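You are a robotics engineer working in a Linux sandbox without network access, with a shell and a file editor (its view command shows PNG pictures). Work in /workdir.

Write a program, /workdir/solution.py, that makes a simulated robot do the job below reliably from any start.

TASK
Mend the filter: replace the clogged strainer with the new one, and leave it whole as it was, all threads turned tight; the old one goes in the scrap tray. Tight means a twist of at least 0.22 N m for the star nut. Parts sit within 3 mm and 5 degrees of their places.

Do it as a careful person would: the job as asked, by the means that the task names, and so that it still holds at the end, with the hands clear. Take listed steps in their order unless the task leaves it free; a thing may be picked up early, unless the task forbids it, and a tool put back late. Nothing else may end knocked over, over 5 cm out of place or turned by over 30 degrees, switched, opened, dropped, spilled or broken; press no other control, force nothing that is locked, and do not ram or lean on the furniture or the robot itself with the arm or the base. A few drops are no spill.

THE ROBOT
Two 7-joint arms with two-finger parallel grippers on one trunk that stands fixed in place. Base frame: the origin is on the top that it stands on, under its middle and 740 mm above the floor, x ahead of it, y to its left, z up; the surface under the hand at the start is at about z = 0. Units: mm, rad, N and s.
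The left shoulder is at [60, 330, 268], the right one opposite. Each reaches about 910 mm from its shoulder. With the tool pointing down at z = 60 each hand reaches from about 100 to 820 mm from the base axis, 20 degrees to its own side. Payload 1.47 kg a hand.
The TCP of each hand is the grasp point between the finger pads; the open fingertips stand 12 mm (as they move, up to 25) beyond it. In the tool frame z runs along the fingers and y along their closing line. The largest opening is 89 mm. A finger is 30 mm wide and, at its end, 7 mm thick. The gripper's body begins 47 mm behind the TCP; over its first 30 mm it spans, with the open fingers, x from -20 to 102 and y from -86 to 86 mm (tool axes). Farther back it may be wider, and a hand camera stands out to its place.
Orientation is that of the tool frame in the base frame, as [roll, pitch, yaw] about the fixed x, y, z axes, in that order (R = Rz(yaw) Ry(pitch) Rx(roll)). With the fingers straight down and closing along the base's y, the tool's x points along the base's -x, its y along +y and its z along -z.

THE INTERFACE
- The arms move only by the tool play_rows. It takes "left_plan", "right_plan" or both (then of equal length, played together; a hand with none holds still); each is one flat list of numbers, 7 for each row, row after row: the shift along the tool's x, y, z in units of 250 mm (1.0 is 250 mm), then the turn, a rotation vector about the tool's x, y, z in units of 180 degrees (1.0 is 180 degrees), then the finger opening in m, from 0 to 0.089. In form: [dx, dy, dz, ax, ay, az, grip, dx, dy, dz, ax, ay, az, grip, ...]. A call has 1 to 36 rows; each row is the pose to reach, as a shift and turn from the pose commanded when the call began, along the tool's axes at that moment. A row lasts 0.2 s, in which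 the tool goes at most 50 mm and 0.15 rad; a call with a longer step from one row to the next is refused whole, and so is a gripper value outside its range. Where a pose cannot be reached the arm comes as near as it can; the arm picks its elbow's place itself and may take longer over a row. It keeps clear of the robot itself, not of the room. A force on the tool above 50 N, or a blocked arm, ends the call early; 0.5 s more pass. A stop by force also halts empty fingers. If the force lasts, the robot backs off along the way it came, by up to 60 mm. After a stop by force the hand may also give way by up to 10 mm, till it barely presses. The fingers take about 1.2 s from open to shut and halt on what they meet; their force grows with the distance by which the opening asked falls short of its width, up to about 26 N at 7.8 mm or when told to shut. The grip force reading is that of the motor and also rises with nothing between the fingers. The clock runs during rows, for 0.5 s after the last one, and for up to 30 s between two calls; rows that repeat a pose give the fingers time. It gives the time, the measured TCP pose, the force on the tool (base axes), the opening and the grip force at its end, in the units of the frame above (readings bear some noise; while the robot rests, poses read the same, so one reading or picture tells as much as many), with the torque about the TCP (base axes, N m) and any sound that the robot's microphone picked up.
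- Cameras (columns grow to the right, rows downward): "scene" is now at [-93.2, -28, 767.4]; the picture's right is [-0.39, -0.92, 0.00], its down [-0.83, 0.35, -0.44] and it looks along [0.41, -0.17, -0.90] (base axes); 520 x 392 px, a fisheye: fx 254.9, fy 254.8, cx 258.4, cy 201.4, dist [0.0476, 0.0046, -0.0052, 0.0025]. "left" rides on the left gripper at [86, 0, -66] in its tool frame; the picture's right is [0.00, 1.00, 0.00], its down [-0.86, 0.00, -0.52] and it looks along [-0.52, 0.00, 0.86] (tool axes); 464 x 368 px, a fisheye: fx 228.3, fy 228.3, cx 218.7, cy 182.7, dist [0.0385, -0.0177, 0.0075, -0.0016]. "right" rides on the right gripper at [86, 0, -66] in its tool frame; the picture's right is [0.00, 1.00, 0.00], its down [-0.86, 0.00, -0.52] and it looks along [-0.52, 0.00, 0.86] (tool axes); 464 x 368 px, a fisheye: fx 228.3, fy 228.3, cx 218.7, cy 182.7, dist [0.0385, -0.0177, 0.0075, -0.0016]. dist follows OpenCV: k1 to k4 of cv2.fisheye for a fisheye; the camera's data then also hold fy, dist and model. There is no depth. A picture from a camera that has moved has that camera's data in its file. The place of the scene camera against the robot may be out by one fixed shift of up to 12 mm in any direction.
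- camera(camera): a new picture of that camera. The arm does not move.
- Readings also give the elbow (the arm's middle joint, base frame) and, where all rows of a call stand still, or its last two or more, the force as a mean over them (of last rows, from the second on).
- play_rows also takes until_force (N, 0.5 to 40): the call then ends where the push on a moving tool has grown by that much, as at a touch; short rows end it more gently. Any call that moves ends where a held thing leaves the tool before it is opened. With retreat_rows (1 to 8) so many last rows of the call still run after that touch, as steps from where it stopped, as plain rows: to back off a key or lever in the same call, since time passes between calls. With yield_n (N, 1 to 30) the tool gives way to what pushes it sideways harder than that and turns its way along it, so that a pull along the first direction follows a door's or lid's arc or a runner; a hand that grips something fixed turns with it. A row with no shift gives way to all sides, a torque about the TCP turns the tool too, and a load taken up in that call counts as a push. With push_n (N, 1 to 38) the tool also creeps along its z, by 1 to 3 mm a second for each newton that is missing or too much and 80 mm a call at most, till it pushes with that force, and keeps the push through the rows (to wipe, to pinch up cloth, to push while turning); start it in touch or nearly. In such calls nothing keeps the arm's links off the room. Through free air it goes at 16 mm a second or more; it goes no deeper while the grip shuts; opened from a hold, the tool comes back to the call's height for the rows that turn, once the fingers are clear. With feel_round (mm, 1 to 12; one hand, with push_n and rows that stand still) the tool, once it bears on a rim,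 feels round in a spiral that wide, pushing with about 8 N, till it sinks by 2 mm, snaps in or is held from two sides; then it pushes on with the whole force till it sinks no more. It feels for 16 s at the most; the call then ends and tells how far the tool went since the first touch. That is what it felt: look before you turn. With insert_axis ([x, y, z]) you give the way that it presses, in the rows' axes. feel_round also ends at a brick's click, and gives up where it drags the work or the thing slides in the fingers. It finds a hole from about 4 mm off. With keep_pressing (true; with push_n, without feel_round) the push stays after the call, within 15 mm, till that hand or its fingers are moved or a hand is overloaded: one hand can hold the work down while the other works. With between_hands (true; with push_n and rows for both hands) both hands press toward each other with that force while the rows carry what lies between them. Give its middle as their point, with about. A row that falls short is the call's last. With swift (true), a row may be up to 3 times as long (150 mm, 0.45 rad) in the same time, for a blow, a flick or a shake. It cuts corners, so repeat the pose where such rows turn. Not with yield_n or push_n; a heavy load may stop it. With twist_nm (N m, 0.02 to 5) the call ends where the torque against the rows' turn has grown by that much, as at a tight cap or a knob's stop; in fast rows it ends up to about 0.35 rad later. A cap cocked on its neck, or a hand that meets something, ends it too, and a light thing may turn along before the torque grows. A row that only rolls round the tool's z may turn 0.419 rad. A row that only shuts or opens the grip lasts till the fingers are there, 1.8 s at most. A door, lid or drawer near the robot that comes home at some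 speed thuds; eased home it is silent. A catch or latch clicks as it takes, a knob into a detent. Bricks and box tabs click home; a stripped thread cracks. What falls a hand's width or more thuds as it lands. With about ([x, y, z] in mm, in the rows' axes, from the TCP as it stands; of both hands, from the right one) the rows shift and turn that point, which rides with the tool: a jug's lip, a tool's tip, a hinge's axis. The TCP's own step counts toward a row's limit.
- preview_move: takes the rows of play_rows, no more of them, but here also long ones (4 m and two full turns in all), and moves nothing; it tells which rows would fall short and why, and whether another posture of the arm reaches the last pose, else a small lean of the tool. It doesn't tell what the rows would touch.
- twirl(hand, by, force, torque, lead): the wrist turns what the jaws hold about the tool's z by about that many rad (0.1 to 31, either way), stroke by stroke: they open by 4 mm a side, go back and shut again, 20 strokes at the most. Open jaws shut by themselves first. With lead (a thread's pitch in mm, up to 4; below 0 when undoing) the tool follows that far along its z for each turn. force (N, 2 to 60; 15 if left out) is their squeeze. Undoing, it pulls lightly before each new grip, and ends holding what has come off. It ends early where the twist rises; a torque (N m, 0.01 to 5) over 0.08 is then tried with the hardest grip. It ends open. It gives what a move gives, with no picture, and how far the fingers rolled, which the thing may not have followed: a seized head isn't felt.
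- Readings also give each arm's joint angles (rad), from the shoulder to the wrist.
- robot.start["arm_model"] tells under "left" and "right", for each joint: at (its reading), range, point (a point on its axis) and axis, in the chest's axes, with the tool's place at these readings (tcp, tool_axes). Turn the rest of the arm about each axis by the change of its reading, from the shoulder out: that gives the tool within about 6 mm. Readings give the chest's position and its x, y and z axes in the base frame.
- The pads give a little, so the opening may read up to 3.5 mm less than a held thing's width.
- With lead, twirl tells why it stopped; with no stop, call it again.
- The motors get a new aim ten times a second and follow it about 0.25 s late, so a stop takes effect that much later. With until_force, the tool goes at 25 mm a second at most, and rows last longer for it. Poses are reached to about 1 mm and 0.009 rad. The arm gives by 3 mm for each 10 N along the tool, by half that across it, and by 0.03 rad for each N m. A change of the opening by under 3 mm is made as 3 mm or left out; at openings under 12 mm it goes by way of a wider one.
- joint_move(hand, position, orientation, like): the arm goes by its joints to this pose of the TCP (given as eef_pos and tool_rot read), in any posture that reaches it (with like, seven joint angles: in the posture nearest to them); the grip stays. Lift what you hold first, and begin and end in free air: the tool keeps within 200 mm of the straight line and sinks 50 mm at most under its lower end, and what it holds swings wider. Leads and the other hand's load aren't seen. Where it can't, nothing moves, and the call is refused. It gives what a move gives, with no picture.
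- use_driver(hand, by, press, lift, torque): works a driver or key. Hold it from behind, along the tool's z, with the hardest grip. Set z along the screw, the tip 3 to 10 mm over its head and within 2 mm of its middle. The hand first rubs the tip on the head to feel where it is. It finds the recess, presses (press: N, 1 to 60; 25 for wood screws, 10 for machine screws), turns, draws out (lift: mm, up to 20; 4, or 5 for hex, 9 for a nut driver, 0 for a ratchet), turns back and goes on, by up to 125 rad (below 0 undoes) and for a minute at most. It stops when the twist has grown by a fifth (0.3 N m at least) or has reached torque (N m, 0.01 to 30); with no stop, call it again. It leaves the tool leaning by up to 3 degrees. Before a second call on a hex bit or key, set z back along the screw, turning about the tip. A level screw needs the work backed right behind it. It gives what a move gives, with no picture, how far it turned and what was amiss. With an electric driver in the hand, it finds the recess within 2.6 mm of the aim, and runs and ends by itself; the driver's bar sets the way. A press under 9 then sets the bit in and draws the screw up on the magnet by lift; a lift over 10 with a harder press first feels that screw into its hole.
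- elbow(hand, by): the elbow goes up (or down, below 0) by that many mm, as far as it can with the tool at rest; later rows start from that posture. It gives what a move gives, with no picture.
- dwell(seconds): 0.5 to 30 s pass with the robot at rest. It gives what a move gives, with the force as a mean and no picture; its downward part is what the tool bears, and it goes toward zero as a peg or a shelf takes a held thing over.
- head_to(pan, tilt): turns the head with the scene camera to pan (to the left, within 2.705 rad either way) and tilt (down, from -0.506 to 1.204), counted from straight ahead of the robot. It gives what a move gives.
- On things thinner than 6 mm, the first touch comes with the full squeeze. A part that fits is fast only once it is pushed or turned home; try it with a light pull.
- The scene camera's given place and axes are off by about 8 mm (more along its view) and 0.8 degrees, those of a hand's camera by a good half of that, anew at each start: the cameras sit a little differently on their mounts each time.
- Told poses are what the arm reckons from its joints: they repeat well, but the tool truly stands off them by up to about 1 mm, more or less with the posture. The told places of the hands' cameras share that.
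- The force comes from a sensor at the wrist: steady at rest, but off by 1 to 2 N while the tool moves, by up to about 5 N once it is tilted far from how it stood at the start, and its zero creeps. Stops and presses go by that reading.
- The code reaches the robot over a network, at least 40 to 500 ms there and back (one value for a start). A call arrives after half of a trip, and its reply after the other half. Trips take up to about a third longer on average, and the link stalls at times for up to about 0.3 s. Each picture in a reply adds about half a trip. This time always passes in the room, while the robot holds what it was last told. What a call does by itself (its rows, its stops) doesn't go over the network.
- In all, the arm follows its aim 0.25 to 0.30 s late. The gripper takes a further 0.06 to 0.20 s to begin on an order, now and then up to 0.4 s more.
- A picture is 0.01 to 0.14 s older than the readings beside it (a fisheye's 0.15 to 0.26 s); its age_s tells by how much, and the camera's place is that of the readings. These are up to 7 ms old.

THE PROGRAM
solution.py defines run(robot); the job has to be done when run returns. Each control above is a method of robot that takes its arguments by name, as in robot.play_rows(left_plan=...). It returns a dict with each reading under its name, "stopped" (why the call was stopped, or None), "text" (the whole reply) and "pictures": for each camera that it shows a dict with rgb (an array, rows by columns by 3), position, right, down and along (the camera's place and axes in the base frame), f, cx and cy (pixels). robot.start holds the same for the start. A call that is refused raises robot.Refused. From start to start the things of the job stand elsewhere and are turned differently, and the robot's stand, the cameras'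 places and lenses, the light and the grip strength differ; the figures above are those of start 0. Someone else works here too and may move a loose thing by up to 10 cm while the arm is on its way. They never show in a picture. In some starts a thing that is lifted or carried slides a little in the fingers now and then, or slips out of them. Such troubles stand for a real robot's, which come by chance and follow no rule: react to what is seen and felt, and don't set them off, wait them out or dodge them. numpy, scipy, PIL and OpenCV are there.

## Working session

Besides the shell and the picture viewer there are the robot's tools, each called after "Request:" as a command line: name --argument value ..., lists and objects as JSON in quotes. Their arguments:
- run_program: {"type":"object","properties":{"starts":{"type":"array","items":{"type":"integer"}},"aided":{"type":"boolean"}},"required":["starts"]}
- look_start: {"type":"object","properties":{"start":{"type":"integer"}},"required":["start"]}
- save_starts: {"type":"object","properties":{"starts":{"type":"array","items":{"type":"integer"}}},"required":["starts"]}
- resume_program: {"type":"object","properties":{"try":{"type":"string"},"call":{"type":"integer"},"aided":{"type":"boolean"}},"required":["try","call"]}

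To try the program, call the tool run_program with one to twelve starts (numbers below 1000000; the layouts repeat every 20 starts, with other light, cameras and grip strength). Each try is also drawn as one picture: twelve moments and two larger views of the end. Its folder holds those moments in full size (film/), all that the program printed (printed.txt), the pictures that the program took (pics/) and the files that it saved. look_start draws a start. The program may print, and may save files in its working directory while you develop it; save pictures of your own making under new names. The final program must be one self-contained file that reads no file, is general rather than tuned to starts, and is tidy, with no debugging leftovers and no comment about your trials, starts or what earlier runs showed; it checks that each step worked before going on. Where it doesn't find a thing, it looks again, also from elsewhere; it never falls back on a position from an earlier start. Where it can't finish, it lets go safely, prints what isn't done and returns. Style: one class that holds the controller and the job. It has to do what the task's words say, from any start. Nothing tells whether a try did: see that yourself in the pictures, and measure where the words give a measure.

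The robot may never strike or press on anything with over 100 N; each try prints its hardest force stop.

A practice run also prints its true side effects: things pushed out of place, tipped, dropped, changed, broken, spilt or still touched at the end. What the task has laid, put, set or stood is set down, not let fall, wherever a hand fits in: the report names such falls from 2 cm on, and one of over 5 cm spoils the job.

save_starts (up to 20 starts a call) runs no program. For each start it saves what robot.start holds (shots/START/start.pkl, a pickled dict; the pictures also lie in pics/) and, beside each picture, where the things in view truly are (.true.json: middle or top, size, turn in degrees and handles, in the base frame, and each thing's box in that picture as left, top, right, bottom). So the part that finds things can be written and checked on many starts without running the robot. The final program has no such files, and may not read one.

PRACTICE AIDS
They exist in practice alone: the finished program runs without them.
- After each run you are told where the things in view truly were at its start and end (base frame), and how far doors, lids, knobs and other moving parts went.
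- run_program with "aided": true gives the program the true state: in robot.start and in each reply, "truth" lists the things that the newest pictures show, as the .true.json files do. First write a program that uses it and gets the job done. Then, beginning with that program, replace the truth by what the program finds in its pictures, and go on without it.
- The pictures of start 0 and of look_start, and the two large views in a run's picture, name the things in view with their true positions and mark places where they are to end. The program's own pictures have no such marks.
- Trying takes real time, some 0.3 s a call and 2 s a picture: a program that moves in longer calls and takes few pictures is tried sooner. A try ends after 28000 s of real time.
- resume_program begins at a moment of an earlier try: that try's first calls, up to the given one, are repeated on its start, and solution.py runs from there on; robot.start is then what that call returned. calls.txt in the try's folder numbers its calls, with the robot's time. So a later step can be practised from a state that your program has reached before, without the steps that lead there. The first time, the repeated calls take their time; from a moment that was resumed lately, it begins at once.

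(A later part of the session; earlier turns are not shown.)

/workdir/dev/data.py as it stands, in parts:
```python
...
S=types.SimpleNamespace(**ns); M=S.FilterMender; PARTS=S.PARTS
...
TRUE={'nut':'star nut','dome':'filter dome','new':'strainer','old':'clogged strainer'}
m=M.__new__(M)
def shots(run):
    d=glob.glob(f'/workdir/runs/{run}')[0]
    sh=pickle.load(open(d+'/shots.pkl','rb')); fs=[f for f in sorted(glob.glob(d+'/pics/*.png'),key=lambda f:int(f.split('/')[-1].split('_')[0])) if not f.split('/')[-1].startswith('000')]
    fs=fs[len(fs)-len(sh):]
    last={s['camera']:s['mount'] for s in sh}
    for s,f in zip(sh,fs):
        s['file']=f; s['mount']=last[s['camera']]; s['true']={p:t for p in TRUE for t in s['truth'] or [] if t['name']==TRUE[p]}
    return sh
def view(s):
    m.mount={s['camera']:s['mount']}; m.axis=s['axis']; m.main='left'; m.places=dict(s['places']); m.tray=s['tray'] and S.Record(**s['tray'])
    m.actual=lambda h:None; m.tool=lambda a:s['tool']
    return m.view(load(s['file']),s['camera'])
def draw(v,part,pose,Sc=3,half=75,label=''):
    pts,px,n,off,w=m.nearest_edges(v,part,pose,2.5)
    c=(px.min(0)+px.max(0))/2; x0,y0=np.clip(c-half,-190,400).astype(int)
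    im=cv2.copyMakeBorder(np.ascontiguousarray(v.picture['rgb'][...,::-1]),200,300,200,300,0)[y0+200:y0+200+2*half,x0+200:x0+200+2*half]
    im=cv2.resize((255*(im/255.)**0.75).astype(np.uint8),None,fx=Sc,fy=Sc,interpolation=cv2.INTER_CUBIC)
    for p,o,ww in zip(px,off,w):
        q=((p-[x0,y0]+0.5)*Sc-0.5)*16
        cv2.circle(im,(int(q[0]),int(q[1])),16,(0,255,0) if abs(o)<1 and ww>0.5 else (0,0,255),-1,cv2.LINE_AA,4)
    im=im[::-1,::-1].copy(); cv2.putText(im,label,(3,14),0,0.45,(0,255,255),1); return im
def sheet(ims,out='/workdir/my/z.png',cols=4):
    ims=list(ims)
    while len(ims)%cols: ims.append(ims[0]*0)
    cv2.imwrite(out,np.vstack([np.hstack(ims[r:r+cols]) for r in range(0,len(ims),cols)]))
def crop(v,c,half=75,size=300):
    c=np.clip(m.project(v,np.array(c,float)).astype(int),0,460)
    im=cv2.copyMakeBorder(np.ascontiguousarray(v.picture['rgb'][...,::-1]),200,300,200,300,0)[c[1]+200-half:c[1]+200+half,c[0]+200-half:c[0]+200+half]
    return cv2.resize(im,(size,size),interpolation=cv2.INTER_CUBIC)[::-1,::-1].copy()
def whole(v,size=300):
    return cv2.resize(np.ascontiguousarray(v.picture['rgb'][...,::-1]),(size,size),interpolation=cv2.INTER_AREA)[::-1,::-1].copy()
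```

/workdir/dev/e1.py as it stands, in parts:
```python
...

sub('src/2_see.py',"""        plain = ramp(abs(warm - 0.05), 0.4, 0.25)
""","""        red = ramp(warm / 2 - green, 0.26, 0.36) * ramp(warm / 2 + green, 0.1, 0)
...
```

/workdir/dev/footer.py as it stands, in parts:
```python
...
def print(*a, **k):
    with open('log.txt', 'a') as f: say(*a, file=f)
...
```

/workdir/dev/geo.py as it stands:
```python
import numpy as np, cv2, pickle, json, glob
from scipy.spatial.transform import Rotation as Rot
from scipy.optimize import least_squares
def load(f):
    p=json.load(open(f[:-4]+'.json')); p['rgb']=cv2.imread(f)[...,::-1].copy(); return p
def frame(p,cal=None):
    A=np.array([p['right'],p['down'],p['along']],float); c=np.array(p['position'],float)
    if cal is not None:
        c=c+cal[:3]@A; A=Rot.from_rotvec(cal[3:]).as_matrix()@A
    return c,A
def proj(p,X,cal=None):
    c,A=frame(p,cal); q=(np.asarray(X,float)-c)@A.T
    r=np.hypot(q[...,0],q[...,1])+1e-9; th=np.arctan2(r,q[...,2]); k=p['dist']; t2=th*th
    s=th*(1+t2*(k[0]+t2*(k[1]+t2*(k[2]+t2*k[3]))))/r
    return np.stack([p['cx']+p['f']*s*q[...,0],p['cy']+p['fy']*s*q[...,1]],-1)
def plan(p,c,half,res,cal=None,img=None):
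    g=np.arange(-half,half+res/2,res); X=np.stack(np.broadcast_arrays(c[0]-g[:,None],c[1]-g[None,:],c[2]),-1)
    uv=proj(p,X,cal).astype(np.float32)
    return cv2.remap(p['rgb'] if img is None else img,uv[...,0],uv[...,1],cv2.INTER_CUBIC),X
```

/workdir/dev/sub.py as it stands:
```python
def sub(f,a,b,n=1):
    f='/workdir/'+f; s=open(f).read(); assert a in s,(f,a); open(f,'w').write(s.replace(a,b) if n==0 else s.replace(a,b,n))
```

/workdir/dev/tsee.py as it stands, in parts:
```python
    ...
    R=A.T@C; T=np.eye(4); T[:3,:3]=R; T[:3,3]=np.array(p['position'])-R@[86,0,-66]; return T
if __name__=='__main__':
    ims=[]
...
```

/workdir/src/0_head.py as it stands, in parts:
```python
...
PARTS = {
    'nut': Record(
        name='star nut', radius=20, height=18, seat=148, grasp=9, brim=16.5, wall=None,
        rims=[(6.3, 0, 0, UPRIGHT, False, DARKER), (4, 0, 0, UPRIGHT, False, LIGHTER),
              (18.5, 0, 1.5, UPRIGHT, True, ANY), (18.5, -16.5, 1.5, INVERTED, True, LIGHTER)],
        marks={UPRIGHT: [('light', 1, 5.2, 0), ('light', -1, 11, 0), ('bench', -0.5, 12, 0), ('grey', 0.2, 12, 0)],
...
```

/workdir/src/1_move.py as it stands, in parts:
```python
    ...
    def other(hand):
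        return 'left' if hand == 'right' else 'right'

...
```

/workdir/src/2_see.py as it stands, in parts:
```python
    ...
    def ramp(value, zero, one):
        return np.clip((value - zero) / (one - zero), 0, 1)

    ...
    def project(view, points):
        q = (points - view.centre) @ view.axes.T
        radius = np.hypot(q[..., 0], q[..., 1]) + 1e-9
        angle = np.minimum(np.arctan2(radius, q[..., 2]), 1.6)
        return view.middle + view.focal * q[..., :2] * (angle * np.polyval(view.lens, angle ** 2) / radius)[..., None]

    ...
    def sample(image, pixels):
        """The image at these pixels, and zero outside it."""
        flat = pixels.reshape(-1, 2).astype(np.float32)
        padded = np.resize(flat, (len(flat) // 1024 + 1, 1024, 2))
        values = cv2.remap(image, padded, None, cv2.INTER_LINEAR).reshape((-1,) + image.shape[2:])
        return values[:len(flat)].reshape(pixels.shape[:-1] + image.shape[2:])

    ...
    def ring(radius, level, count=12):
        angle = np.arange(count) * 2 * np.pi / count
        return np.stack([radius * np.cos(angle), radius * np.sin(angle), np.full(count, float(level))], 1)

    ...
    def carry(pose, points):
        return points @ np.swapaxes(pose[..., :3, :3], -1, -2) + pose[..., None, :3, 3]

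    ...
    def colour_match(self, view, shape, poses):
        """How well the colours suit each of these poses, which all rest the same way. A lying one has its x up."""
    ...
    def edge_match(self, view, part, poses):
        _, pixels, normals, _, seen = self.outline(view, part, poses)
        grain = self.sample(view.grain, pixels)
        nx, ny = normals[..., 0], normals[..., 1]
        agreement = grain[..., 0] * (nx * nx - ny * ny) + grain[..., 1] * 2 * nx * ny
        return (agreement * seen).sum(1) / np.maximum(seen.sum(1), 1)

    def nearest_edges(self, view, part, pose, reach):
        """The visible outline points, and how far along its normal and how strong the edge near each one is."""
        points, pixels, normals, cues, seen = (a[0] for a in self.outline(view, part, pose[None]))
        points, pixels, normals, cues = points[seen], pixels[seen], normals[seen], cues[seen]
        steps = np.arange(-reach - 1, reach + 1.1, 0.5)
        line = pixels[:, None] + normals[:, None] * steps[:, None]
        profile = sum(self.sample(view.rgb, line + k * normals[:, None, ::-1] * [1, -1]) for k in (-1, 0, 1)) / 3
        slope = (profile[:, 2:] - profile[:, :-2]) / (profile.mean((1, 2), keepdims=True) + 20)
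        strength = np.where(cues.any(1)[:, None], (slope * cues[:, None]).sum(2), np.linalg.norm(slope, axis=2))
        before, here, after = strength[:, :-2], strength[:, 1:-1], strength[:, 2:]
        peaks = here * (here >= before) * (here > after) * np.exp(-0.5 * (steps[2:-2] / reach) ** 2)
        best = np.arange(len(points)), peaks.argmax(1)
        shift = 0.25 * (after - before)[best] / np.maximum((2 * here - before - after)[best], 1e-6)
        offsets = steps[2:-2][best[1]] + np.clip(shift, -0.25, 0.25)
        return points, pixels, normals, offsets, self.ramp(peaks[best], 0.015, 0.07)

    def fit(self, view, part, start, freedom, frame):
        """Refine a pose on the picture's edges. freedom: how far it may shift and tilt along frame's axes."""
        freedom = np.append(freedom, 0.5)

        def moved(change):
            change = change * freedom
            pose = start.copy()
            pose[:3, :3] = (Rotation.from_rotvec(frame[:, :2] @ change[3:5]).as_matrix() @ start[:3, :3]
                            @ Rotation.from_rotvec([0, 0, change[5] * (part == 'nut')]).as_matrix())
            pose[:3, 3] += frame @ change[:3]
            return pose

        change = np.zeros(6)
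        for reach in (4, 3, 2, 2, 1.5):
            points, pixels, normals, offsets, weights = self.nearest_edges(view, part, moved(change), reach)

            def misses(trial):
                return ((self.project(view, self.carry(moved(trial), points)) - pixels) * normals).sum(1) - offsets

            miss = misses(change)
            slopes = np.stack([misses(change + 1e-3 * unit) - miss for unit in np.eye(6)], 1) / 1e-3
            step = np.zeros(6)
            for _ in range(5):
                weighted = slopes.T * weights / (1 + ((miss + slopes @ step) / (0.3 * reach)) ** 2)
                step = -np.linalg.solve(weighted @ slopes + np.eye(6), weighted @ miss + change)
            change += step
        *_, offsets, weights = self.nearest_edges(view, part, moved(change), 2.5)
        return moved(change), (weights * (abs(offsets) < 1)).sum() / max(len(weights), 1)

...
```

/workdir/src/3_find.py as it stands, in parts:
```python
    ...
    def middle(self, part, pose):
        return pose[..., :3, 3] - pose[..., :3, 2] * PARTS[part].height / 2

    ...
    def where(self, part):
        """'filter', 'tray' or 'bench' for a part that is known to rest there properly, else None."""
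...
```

View /workdir/my/z.png

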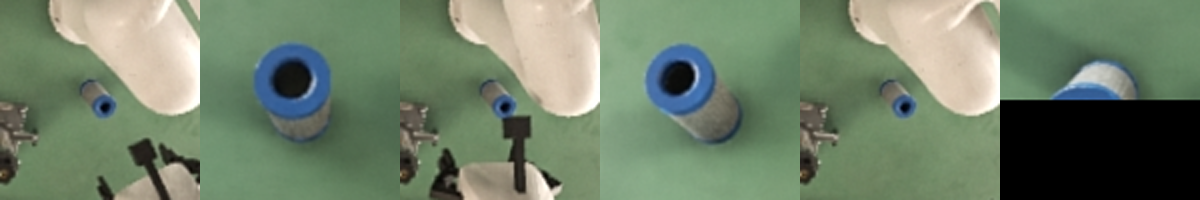

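```bash
cd /workdir && grep -h CASE runs/028_start*/log.txt | cut -c1-90; cd dev; python3 - <<'E'
from data import *
sh=shots('028_start16'); print([s['true'] for s in sh if s.get('case')][1])
E
```

```text
#141 t=256 CASE nut 24 (361 336 9 t0 y-155) off [121.08 136.65]
#185 t=323 CASE dome 44 (202 286 31 t94 y-13) off [-37.92  86.65]
#229 t=389 CASE old 37 (83 16 19 t90 y-23) off [-156.92 -183.35]
#274 t=453 CASE new 37 (137 210 19 t90 y-105) off [-102.92   10.65]
#141 t=256 CASE nut 34 (-1679 332 -720 t90 y-39) off [-1968.32   181.9 ]
#185 t=324 CASE dome 21 (278 169 133 t38 y-94) off [-11.32  18.9 ]
#238 t=335 CASE nut 27 (146 170 9 t180 y102) off [-143.19  -30.3 ]
#282 t=392 CASE dome 27 (319 195 138 t47 y-90) off [29.81 -5.3 ]
#141 t=235 CASE nut 42 (272 74 164 t0 y-169) off [ 32.55 -26.19]
#188 t=299 CASE dome 37 (374 267 28 t90 y-172) off [134.55 166.81]
#235 t=362 CASE old 15 (316 196 19 t90 y-140) off [76.55 95.81]
#281 t=419 CASE new 28 (422 210 36 t54 y-124) off [182.55 109.81]
#141 t=276 CASE nut 29 (268 33 164 t0 y-169) off [-22.59 -17.52]
#242 t=345 CASE nut 12 (387 145 9 t0 y136) off [146.12  94.43]
#286 t=399 CASE dome 43 (280 170 28 t90 y-27) off [ 39.12 119.43]
#330 t=454 CASE old 49 (171 309 19 t90 y-56) off [-69.88 258.43]
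#385 t=519 CASE new gone
#141 t=231 CASE nut 9 (372 118 19 t90 y-106) off [82.39 17.24]
#185 t=289 CASE dome 52 (298 -12 28 t90 y8) off [   8.39 -112.76]
#229 t=347 CASE old 26 (327 -7 18 t90 y8) off [  37.39 -107.76]
#275 t=403 CASE new 47 (218 235 19 t90 y65) off [-71.61 134.24]
#141 t=229 CASE nut 27 (210 127 9 t0 y146) off [-80.32  27.2 ]
#185 t=289 CASE dome 37 (406 65 28 t90 y-137) off [115.68 -34.8 ]
#229 t=347 CASE old 31 (429 -44 19 t90 y177) off [ 138.68 -143.8 ]
#275 t=406 CASE new 21 (409 151 19 t90 y-167) off [118.68  51.2 ]
#142 t=228 CASE nut 7 (295 210 146 t31 y180) off [ 5.12 10.07]
#239 t=346 CASE nut 15 (449 -194 9 t0 y76) off [ 158.81 -243.57]
#283 t=402 CASE dome 46 (388 54 28 t90 y-86) off [97.81  4.43]
#327 t=458 CASE old 14 (352 -69 19 t90 y101) off [  61.81 -118.57]
{'nut': {'name': 'star nut', 'centre': [-1679.0, 332.0, -720.0], 'size': [40.0, 40.0, 18.0], 'yaw': -39.0, 'tilt': 90, 'foot_top_z': [-748.0, -692.0]}, 'dome': {'name': 'filter dome', 'centre': [290.0, 150.0, 85.0], 'size': [56.0, 56.0, 90.0], 'yaw': -90.0, 'tilt': 0, 'foot_top_z': [40.0, 130.0]}, 'new': {'name': 'strainer', 'centre': [376.0, 407.0, 36.0], 'size': [38.0, 38.0, 72.0], 'yaw': -124.0, 'tilt': 0, 'foot_top_z': [0.0, 72.0]}, 'old': {'name': 'clogged strainer', 'centre': [290.0, 150.0, 76.0], 'size': [38.0, 38.0, 72.0], 'yaw': -90.0, 'tilt': 0, 'foot_top_z': [40.0, 112.0]}}
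```

```bash
cd /workdir && mkdir -p old/src_028 && cp src/*.py old/src_028/ && cat > dev/e11.py <<'E'
from sub import sub
f='src/2_see.py'
s=open('/workdir/'+f).read()
a=s.index('    def fit(self, view'); 
s=s[:a]+'''    def fit(self, views, part, start, freedom, frame):
        """Refine a pose on the pictures' edges. freedom: how far it may shift and tilt along frame's axes."""
        freedom = np.append(freedom, 0.5)

        def moved(change):
            change = change * freedom
            pose = start.copy()
            pose[:3, :3] = (Rotation.from_rotvec(frame[:, :2] @ change[3:5]).as_matrix() @ start[:3, :3]
                            @ Rotation.from_rotvec([0, 0, change[5] * (part == 'nut')]).as_matrix())
            pose[:3, 3] += frame @ change[:3]
            return pose

        def misses(change):
            return np.concatenate([
                ((self.project(view, self.carry(moved(change), edge.points)) - edge.pixels) * edge.normals).sum(1)
                - edge.offsets for view, edge in zip(views, edges)])

        change = np.zeros(6)
        for reach in (4, 3, 2, 2, 1.5):
            edges = [self.nearest_edges(view, part, moved(change), reach) for view in views]
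            miss, weights, step = misses(change), np.concatenate([edge.weights for edge in edges]), np.zeros(6)
            slopes = np.stack([misses(change + 1e-3 * unit) - miss for unit in np.eye(6)], 1) / 1e-3
            for _ in range(5):
                weighted = slopes.T * weights / (1 + ((miss + slopes @ step) / (0.3 * reach)) ** 2)
                step = -np.linalg.solve(weighted @ slopes + np.eye(6), weighted @ miss + change)
            change += step
        return self.judged(views, part, moved(change))

    def judged(self, views, part, pose):
        """A pose with its colour match and the share of its outline that is seen, and what these add up to."""
        edges = [self.nearest_edges(view, part, pose, 2.5) for view in views]
        shares = np.array([(edge.weights * (abs(edge.offsets) < 1)).sum() / max(len(edge.weights), 1) for edge in edges])
        colours = np.array([self.colour_match(view, PARTS[part], pose[None])[0] for view in views])
        scores = shares + 0.5 * np.minimum(colours, 0.8)
        return Record(pose=pose, share=shares.mean(), colour=colours.mean(), score=scores.mean(), shares=shares, colours=colours)

    def best_pose(self, view, part, poses, freedom, frame=None):
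        """The best fit near any of the poses."""
        colour = self.colour_match(view, PARTS[part], poses)
        keep = np.argsort(-colour)[:1500 if part != 'nut' else 300]
        poses, colour = poses[keep], colour[keep]
        if part == 'nut':
            spins = self.pose(0, np.outer(np.arange(-2, 3), [0, 0, np.pi / 15]))
            poses, colour = (poses[:, None] @ spins).reshape(-1, 4, 4), np.repeat(colour, len(spins))
        starts = self.apart(poses, 0.5 * colour + self.edge_match(view, part, poses), 4)
        fits = [self.fit([view], part, start, freedom, start[:3, :3] if frame is None else frame) for start in starts]
        return max(fits, key=lambda fit: fit.score)

    @staticmethod
    def apart(poses, scores, distance, count=3):
        """The best few poses that lie at a distance from each other."""
        best = []
        for _ in range(count):
            best.append(poses[scores.argmax()])
            scores = scores - 10 * (np.linalg.norm(poses[:, :3, 3] - best[-1][:3, 3], axis=1) < distance)
        return best

'''
open('/workdir/'+f,'w').write(s)
sub(f,"        return points, pixels, normals, offsets, self.ramp(peaks[best], 0.015, 0.07)","        return Record(points=points, pixels=pixels, normals=normals, offsets=offsets,\n                      weights=self.ramp(peaks[best], 0.015, 0.07))")
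sub('dev/data.py',"pts,px,n,off,w=m.nearest_edges(v,part,pose,2.5)","e=m.nearest_edges(v,part,pose,2.5); px,off,w=e.pixels,e.offsets,e.weights")
E
cd dev && python3 e11.py && head -c 300 ../src/3_find.py && tail -5 ../src/2_see.py
```

```text
    # ---------------------------------------------------------------- finding things

    def look(self, camera):
        self.rest()
        return self.view(self.robot.camera(camera=camera)['pictures'][camera], camera)

    def around(self, place, reach, step):
        span = np.arange(-reach, re        for _ in range(count):
            best.append(poses[scores.argmax()])
            scores = scores - 10 * (np.linalg.norm(poses[:, :3, 3] - best[-1][:3, 3], axis=1) < distance)
        return best
```

```bash
cd /workdir/dev && cat > t13.py <<'E'
from data import *
import time,copy
from scipy.spatial.transform import Rotation
cases=[]
for r in range(15,25):
    sh=shots(f'028_start{r}')
    for part in TRUE:
        c=[s for s in sh if s.get('case')==part and s['camera']!='scene']
        if not c: continue
        t=[s['true'][part] for s in sh if s.get('case')==part and part in s['true']]
        cases.append((r,part,c,t[-1] if t else None))
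pickle.dump(cases,open('/workdir/my/cases.pkl','wb'))
for r,part,c,t in cases:
    ax=c[0]['axis']['left']; print(r,part,len(c),t and (np.round(t['centre'][:2]-ax),t['centre'][2],t['tilt']),list(c[0]['places']))
E
python3 t13.py; python3 - <<'E'
import sys; sys.path.insert(0,'/workdir/dev')
from data import *
cases=pickle.load(open('/workdir/my/cases.pkl','rb'))
r,part,c,t=[x for x in cases if x[0]==22 and x[1]=='old'][0]
vs=[view(s) for s in c]
sheet([whole(v,300) for v in vs[:3]]+[cv2.cvtColor(cv2.resize((255*v.colours['ground']).astype(np.uint8),(300,300))[::-1,::-1].copy(),cv2.COLOR_GRAY2BGR) for v in vs[:3]],cols=3)
E
```

```text
15 nut 5 (array([121., 137.]), 9.0, 0) ['dome', 'old', 'new']
15 dome 5 (array([-38.,  87.]), 31.0, 94) ['old', 'new', 'nut']
15 new 5 (array([-103.,   11.]), 19.0, 90) ['nut', 'dome', 'old']
15 old 5 (array([-157., -183.]), 19.0, 90) ['new', 'nut', 'dome']
16 nut 5 (array([-1968.,   182.]), -720.0, 90) ['dome', 'old', 'new']
16 dome 5 (array([-11.,  19.]), 133.0, 38) ['old', 'new', 'nut']
17 nut 5 (array([-143.,  -30.]), 9.0, 180) ['dome', 'old']
17 dome 5 (array([30., -5.]), 138.0, 47) ['old', 'nut']
18 nut 5 (array([ 33., -26.]), 164.0, 0) ['dome', 'old', 'new']
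18 dome 5 (array([135., 167.]), 28.0, 90) ['old', 'new', 'nut']
18 new 5 (array([183., 110.]), 36.0, 54) ['nut', 'dome', 'old']
18 old 5 (array([77., 96.]), 19.0, 90) ['new', 'nut', 'dome']
19 nut 5 (array([-23., -18.]), 164.0, 0) ['dome', 'old', 'new']
20 nut 5 (array([146.,  94.]), 9.0, 0) ['dome', 'old']
20 dome 5 (array([ 39., 119.]), 28.0, 90) ['old', 'nut']
20 new 5 (array([-1862.,   153.]), -721.0, 90) ['nut', 'dome', 'old']
20 old 5 (array([-70., 258.]), 19.0, 90) ['nut', 'dome']
21 nut 5 (array([82., 17.]), 19.0, 90) ['dome', 'old', 'new']
21 dome 5 (array([   8., -113.]), 28.0, 90) ['old', 'new', 'nut']
21 new 5 (array([-72., 134.]), 19.0, 90) ['nut', 'dome', 'old']
21 old 5 (array([  37., -108.]), 18.0, 90) ['new', 'nut', 'dome']
22 nut 5 (array([-80.,  27.]), 9.0, 0) ['dome', 'old', 'new']
22 dome 5 (array([116., -35.]), 28.0, 90) ['old', 'new', 'nut']
22 new 5 (array([119.,  51.]), 19.0, 90) ['nut', 'dome', 'old']
22 old 5 (array([ 139., -144.]), 19.0, 90) ['new', 'nut', 'dome']
23 nut 5 (array([ 5., 10.]), 146.0, 31) ['dome', 'old', 'new']
24 nut 5 (array([ 159., -244.]), 9.0, 0) ['dome', 'old']
24 dome 5 (array([98.,  4.]), 28.0, 90) ['old', 'nut']
24 old 5 (array([  62., -119.]), 19.0, 90) ['nut', 'dome']
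```

View /workdir/my/z.png

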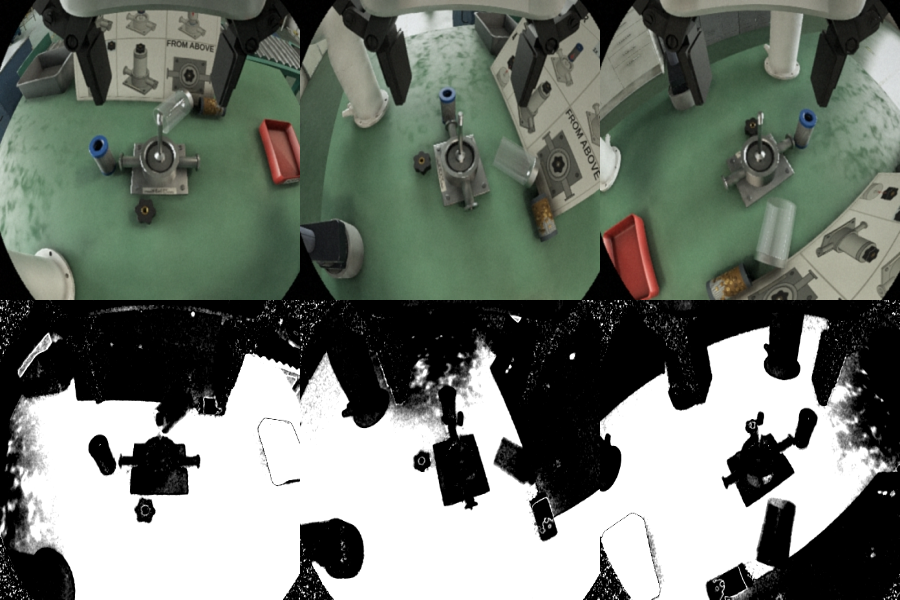

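```bash
cd /workdir/dev && cat > t14.py <<'E'
from data import *
import time,copy,sys
from scipy.spatial.transform import Rotation
cases=pickle.load(open('/workdir/my/cases.pkl','rb'))
def leaning(views,part,place,rng,N=60000,K=4000,log=False):
    shape=PARTS[part]
    middles=rng.uniform((-110,-110,9),(110,110,165),(N*4,3))+[*place,0]
    for v in views:
        g=cv2.erode(v.colours['ground'],np.ones((5,5),np.uint8)); middles=middles[m.sample(g,m.project(v,middles))<0.8]
    n0=len(middles)
    middles=middles[rng.integers(len(middles),size=N)]
    turns=Rotation.from_euler('ZY',np.column_stack([rng.uniform(0,2*np.pi,N),-np.arccos(rng.uniform(-1,1,N))])).as_rotvec()
    poses=m.pose(middles,turns)@m.pose([0,0,shape.height/2])
    body=np.vstack([m.ring(shape.radius-4,l,6) for l in (-3,3-shape.height)])
    def solid(poses):
        pts=m.carry(poses,body)
        return -np.mean([m.sample(v.colours['ground'],m.project(v,pts)).mean(1) for v in views],0)-(pts[...,2].min(1)<-2)
    def colour(poses):
        st=np.where(abs(poses[:,2,2])>0.7,np.sign(poses[:,2,2]),0); out=np.zeros(len(poses))
        for k in (1,0,-1):
            if (st==k).any(): out[st==k]=np.mean([m.colour_match(v,shape,poses[st==k]) for v in views],0) if k in shape.marks else -1
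        return out
    s=solid(poses)+0.5*np.minimum(colour(poses),0.8); poses=poses[np.argsort(-s)[:K]]
    for blur,spread in ((3,5),(3,4),(2,3),(2,2),(1,1.5),(1,1),(0.5,0.7)):
        soft=[S.Record(**{**vars(v),'grain':cv2.GaussianBlur(v.grain,(0,0),blur)}) for v in views]
        s=solid(poses)+0.3*np.minimum(colour(poses),0.8)+np.mean([m.edge_match(v,part,poses) for v in soft],0)
        best=np.array(m.apart(poses,s,spread,60))
        if log: print(blur,s.max(),m.middle(part,best[0]),np.degrees(np.arccos(best[0][2,2])))
        ch=rng.normal(size=(25,6))*spread*[1,1,1,0.03,0.03,0.1*(part=='nut')]; ch[0]=0
        c=m.pose([0,0,-shape.height/2])
        poses=(best[:,None]@c@m.pose(ch[:,:3],ch[:,3:])@np.linalg.inv(c)).reshape(-1,4,4)
    fits=[m.fit(views,part,p,S.FALLEN,p[:3,:3]) for p in m.apart(best,-np.arange(60)/60,10)]
    return n0,sorted(fits,key=lambda f:-f.score)
if __name__=='__main__':
  for r,part,c,t in cases:
    ax=c[0]['axis']['left']
    if len(sys.argv)>1 and f'{r}{part}' not in sys.argv[1:]: continue
    vs=[view(s) for s in c]; t0=time.time()
    n0,fits=leaning(vs,part,ax,np.random.default_rng(0)); f=fits[0]; mid=m.middle(part,f.pose)
    print(r,part,np.round(t['centre'][:2]-ax),t['centre'][2],t['tilt'],'|','OK ' if np.linalg.norm(mid-t['centre'])<4 else '-- ',(mid-[*ax,0]).round(),round(np.degrees(np.arccos(f.pose[2,2]))),f.shares,'col %.2f'%f.colour,n0,'%.0fs'%(time.time()-t0),flush=True)
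E
python3 t14.py
```

```text
15 nut [121. 137.] 9.0 0 | --  [  0.  -9. 128.] 169 [0.33 0.23 0.13 0.03 0.01] col 0.47 27869 15s
15 dome [-38.  87.] 31.0 94 | OK  [-38.  86.  30.] 94 [0.85 0.64 0.65 0.91 0.9 ] col 0.70 31471 19s
15 new [-103.   11.] 19.0 90 | OK  [-103.   10.   18.] 90 [0.6  0.72 0.83 0.8  0.8 ] col 0.89 33855 17s
15 old [-157. -183.] 19.0 90 | --  [ 4. -1. 24.] 99 [0.41 0.31 0.25 0.31 0.48] col 0.60 28597 19s
16 nut [-1968.   182.] -720.0 90 | --  [ 4. -7. 25.] 173 [0.63 0.27 0.41 0.33 0.18] col 0.20 28259 14s
16 dome [-11.  19.] 133.0 38 | OK  [-12.  19. 133.] 38 [0.91 0.71 0.91 0.88 0.74] col 0.84 35510 19s
17 nut [-143.  -30.] 9.0 180 | --  [ 10.   0. 123.] 128 [0.08 0.27 0.34 0.25 0.11] col 0.28 27989 14s
17 dome [30. -5.] 138.0 47 | OK  [ 30.  -5. 138.] 47 [0.85 0.85 0.75 0.89 0.89] col 0.61 33593 18s
18 nut [ 33. -26.] 164.0 0 | --  [-53. -87.  71.] 169 [0.18 0.34 0.49 0.23 0.34] col 0.85 32008 14s
18 dome [135. 167.] 28.0 90 | --  [-1. -2. 52.] 10 [0.42 0.5  0.34 0.41 0.53] col 0.70 26238 20s
18 new [183. 110.] 36.0 54 | --  [-5. -1. 19.] 78 [0.03 0.14 0.09 0.08 0.14] col 0.00 22177 21s
18 old [77. 96.] 19.0 90 | --  [ 4.  4. 20.] 80 [0.26 0.43 0.31 0.26 0.31] col 0.60 27017 20s
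19 nut [-23. -18.] 164.0 0 | --  [ -2.   9. 130.] 151 [0.39 0.32 0.33 0.2  0.08] col 0.49 28899 14s
20 nut [146.  94.] 9.0 0 | --  [ -2.   9. 130.] 153 [0.4  0.38 0.38 0.21 0.08] col 0.55 24650 13s
20 dome [ 39. 119.] 28.0 90 | --  [-2. -2. 52.] 13 [0.33 0.52 0.32 0.49 0.46] col 0.67 24957 16s
20 new [-1862.   153.] -721.0 90 | --  [ 1.  5. 19.] 84 [0.17 0.08 0.08 0.09 0.09] col 0.00 23030 17s
20 old [-70. 258.] 19.0 90 | --  [ 4.  1. 23.] 84 [0.49 0.38 0.37 0.31 0.31] col 0.58 22924 18s
21 nut [82. 17.] 19.0 90 | --  [123. 105.  22.] 108 [0.31 0.68 0.4  0.33 0.32] col 0.15 48631 14s
21 dome [   8. -113.] 28.0 90 | OK  [   8. -112.   28.] 89 [0.82 0.87 0.8  0.69 0.66] col 0.99 49685 17s
21 new [-72. 134.] 19.0 90 | --  [ 1.  0. 27.] 93 [0.08 0.16 0.1  0.13 0.09] col 0.00 49836 18s
21 old [  37. -108.] 18.0 90 | --  [ 2. -1. 29.] 96 [0.33 0.34 0.43 0.31 0.49] col 0.59 50289 16s
22 nut [-80.  27.] 9.0 0 | --  [  2. 119.  68.] 162 [0.64 0.3  0.38 0.25 0.25] col 1.15 32696 13s
22 dome [116. -35.] 28.0 90 | --  [-1. -2. 51.] 12 [0.42 0.49 0.44 0.48 0.38] col 0.65 30547 17s
22 new [119.  51.] 19.0 90 | --  [-1. -4. 21.] 83 [0.07 0.1  0.08 0.09 0.09] col 0.00 29308 20s
22 old [ 139. -144.] 19.0 90 | --  [-1. -3. 25.] 98 [0.43 0.35 0.34 0.41 0.53] col 0.59 26138 19s
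23 nut [ 5. 10.] 146.0 31 | --  [-64.  85.  65.] 162 [0.31 0.18 0.49 0.65 0.24] col 1.45 43047 15s
24 nut [ 159. -244.] 9.0 0 | --  [ -1.  -9. 131.] 153 [0.33 0.15 0.35 0.13 0.01] col 0.46 28175 14s
24 dome [98.  4.] 28.0 90 | OK  [98.  4. 28.] 89 [0.5  0.73 0.8  0.82 0.58] col 0.98 28747 20s
24 old [  62. -119.] 19.0 90 | --  [ 1. -4. 28.] 92 [0.32 0.4  0.5  0.33 0.39] col 0.60 28379 20s
```

```bash
cd /workdir/dev && cat > t15.py <<'E'
from data import *
cases=pickle.load(open('/workdir/my/cases.pkl','rb')); ims=[]
for r in (23,21,22):
    _,part,c,t=[x for x in cases if x[0]==r and x[1]=='nut'][0]
    vs=[view(s) for s in c]; ims+=[crop(v,t['centre'],55,200) for v in vs]
    if r!=22:
        for v in vs:
            v.picture=dict(v.picture,rgb=np.dstack([255*v.colours['dark'],255*m.ramp(v.colours['light'],0.3,-1.2),255*m.ramp(v.colours['light'],0.3,-1.2)]).astype(np.uint8)[...,[1,1,2]]); ims.append(crop(v,t['centre'],55,200))
sheet(ims,cols=5)
E
python3 t15.py
```

```text
(no output)
```

View /workdir/my/z.png

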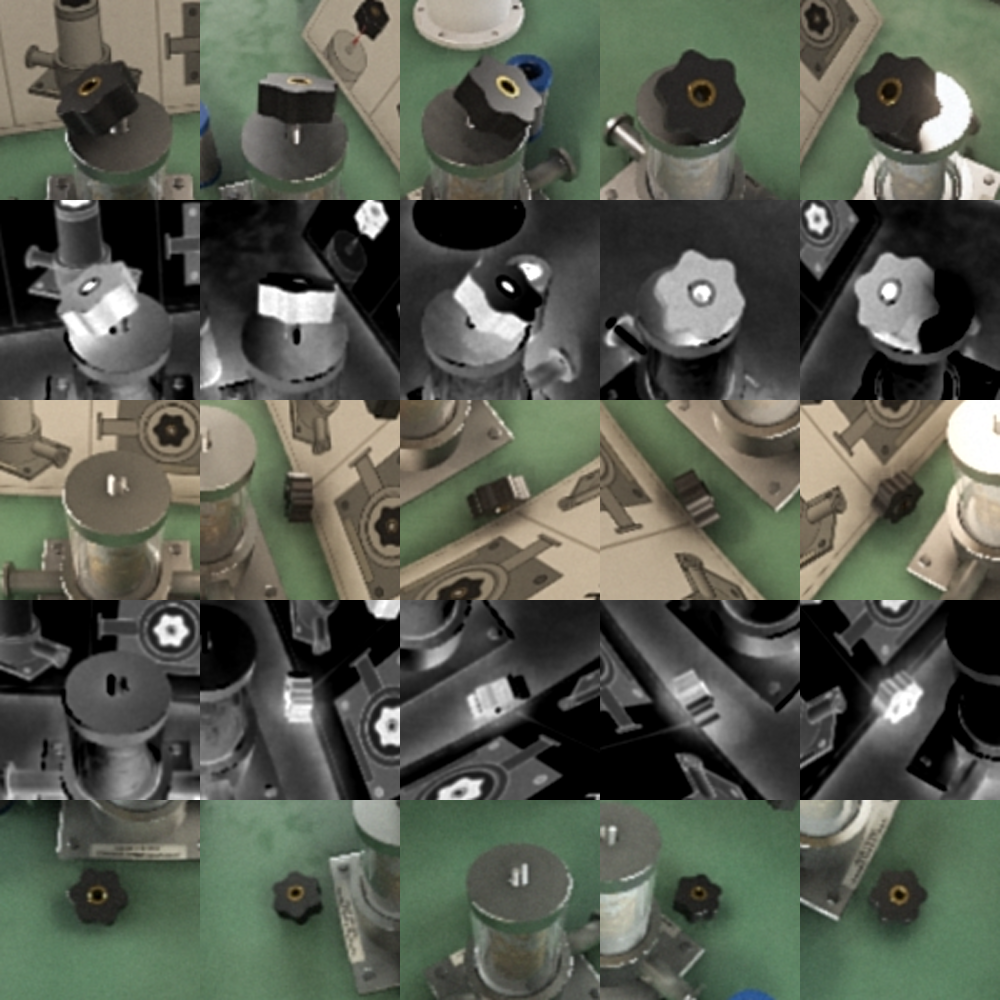

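```bash
cd /workdir/dev && cat > t14.py <<'E'
from data import *
import time,copy,sys
from scipy.spatial.transform import Rotation
cases=pickle.load(open('/workdir/my/cases.pkl','rb'))
def leaning(views,part,place,rng,N=100000,K=3000,log=False,W=1):
    shape=PARTS[part]; half=shape.height/2
    reach=shape.radius+half/2
    middles=rng.uniform((-reach,-reach,shape.seat-half),(reach,reach,141+half),(N,3))+[*place,0]
    turns=Rotation.from_euler('ZY',np.column_stack([rng.uniform(0,2*np.pi,N),-np.arccos(rng.uniform(-1,1,N))])).as_rotvec()
    poses=m.pose(middles,turns)
    body=np.vstack([m.ring(shape.radius-4,l,6) for l in (half-3,3-half)])
    def solid(poses):
        pts=m.carry(poses,body)
        return np.mean([m.sample(v.colours['dark']*(part=='nut')*0.5-v.colours['ground'],m.project(v,pts)).mean(1) for v in views],0)
    poses=poses[np.argsort(-solid(poses))[:K]]
    top=m.pose([0,0,half])
    for blur,spread in ((3,5),(3,4),(2,3),(2,2),(1,1.5),(1,1)):
        soft=[S.Record(**{**vars(v),'grain':cv2.GaussianBlur(v.grain,(0,0),blur)}) for v in views]
        s=W*solid(poses)+np.mean([m.edge_match(v,part,poses@top) for v in soft],0)
        best=np.array(m.apart(poses,s,spread,40))
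        if log: print(blur,s.max(),best[0][:3,3],np.degrees(np.arccos(best[0][2,2])))
        ch=rng.normal(size=(25,6))*spread*[1,1,1,0.03,0.03,0.1*(part=='nut')]; ch[0]=0
        poses=(best[:,None]@m.pose(ch[:,:3],ch[:,3:])).reshape(-1,4,4)
    fits=[m.fit(views,part,p@flip@top,S.FALLEN,p[:3,:3]) for p in best[:3] for flip in m.pose(0,[[0,0,0],[np.pi,0,0]]) if p[2,2]*flip[2,2]>-0.7 or -1 in shape.marks]
    return sorted(fits,key=lambda f:-f.score)
if __name__=='__main__':
  for r,part,c,t in cases:
    ax=c[0]['axis']['left']
    if len(sys.argv)>1 and f'{r}{part}' not in sys.argv[1:]: continue
    vs=[view(s) for s in c]
    for seed,sel in enumerate(([0,1,2],[1,2,3,4],[0,1,2,3,4],[2,3,4])):
      t0=time.time()
      fits=leaning([vs[i] for i in sel],part,ax,np.random.default_rng(seed)); f=fits[0]; mid=m.middle(part,f.pose)
      print(r,part,np.round(t['centre'][:2]-ax),t['centre'][2],t['tilt'],'|','OK ' if np.linalg.norm(mid-t['centre'])<4 else '-- ',(mid-[*ax,0]).round(),round(np.degrees(np.arccos(f.pose[2,2]))),f.shares,'col %.2f'%f.colour,'%.0fs'%(time.time()-t0),flush=True)
E
python3 t14.py 23nut 16dome 17dome 22nut 21nut 22dome 21old 22new
```

```text
16 dome [-11.  19.] 133.0 38 | OK  [-12.  19. 133.] 38 [0.94 0.77 0.85] col 0.78 7s
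16 dome [-11.  19.] 133.0 38 | OK  [-12.  19. 133.] 38 [0.76 0.89 0.89 0.84] col 0.84 10s
16 dome [-11.  19.] 133.0 38 | OK  [-12.  19. 133.] 38 [0.92 0.74 0.91 0.89 0.76] col 0.85 11s
16 dome [-11.  19.] 133.0 38 | OK  [-12.  19. 133.] 38 [0.91 0.89 0.85] col 0.87 7s
17 dome [30. -5.] 138.0 47 | OK  [ 30.  -5. 138.] 46 [0.84 0.81 0.76] col 0.52 7s
17 dome [30. -5.] 138.0 47 | OK  [ 30.  -5. 138.] 47 [0.83 0.75 0.92 0.88] col 0.63 8s
17 dome [30. -5.] 138.0 47 | OK  [ 30.  -5. 138.] 47 [0.85 0.84 0.75 0.89 0.87] col 0.61 10s
17 dome [30. -5.] 138.0 47 | OK  [ 30.  -5. 138.] 46 [0.73 0.88 0.86] col 0.71 6s
21 nut [82. 17.] 19.0 90 | --  [  5.  -9. 138.] 108 [0.47 0.11 0.32] col 0.26 5s
21 nut [82. 17.] 19.0 90 | --  [ 12.   0. 128.] 150 [0.04 0.36 0.26 0.01] col 0.28 7s
21 nut [82. 17.] 19.0 90 | --  [ 10.   4. 122.] 131 [0.1  0.2  0.37 0.39 0.25] col 0.12 8s
21 nut [82. 17.] 19.0 90 | --  [ 10.   4. 127.] 164 [0.35 0.23 0.08] col 0.26 5s
21 old [  37. -108.] 18.0 90 | --  [  7. -11.  79.] 41 [0.37 0.29 0.64] col 0.27 7s
21 old [  37. -108.] 18.0 90 | --  [ 7. -7. 56.] 20 [0.39 0.35 0.34 0.39] col 0.35 10s
21 old [  37. -108.] 18.0 90 | --  [ 2. -6. 61.] 27 [0.36 0.37 0.33 0.41 0.35] col 0.28 12s
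21 old [  37. -108.] 18.0 90 | --  [ 7. -7. 55.] 26 [0.32 0.38 0.37] col 0.32 7s
22 nut [-80.  27.] 9.0 0 | --  [  1.  -8. 135.] 148 [0.32 0.15 0.31] col 0.39 5s
22 nut [-80.  27.] 9.0 0 | --  [  4.   8. 124.] 174 [0.01 0.35 0.31 0.18] col 0.27 7s
22 nut [-80.  27.] 9.0 0 | --  [-11.  -1. 128.] 153 [0.18 0.23 0.32 0.1  0.09] col 0.33 8s
22 nut [-80.  27.] 9.0 0 | --  [  9.   4. 128.] 44 [0.23 0.23 0.17] col 0.25 5s
22 dome [116. -35.] 28.0 90 | --  [ 7. -7. 75.] 11 [0.43 0.31 0.44] col 0.58 6s
22 dome [116. -35.] 28.0 90 | --  [-2.  5. 63.] 10 [0.45 0.42 0.43 0.46] col 0.61 9s
22 dome [116. -35.] 28.0 90 | --  [ 6. -1. 71.] 165 [0.46 0.38 0.36 0.41 0.4 ] col 0.42 12s
22 dome [116. -35.] 28.0 90 | --  [ 6. -4. 67.] 6 [0.29 0.43 0.4 ] col 0.62 8s
22 new [119.  51.] 19.0 90 | --  [ 11. -15.  72.] 27 [0.13 0.11 0.29] col 0.00 8s
22 new [119.  51.] 19.0 90 | --  [  6. -10.  53.] 15 [0.15 0.15 0.15 0.12] col 0.00 10s
22 new [119.  51.] 19.0 90 | --  [-2. -0. 60.] 45 [0.11 0.08 0.07 0.08 0.15] col 0.00 12s
22 new [119.  51.] 19.0 90 | --  [-6.  6. 47.] 32 [0.2  0.17 0.11] col 0.00 8s
23 nut [ 5. 10.] 146.0 31 | OK  [  5.  10. 146.] 30 [0.9  0.89 0.94] col 0.41 6s
23 nut [ 5. 10.] 146.0 31 | OK  [  5.  10. 146.] 30 [0.91 0.93 0.84 0.81] col 0.46 7s
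23 nut [ 5. 10.] 146.0 31 | OK  [  5.  10. 146.] 30 [0.91 0.89 0.93 0.83 0.81] col 0.47 8s
23 nut [ 5. 10.] 146.0 31 | OK  [  5.  10. 146.] 30 [0.93 0.87 0.82] col 0.54 5s
```

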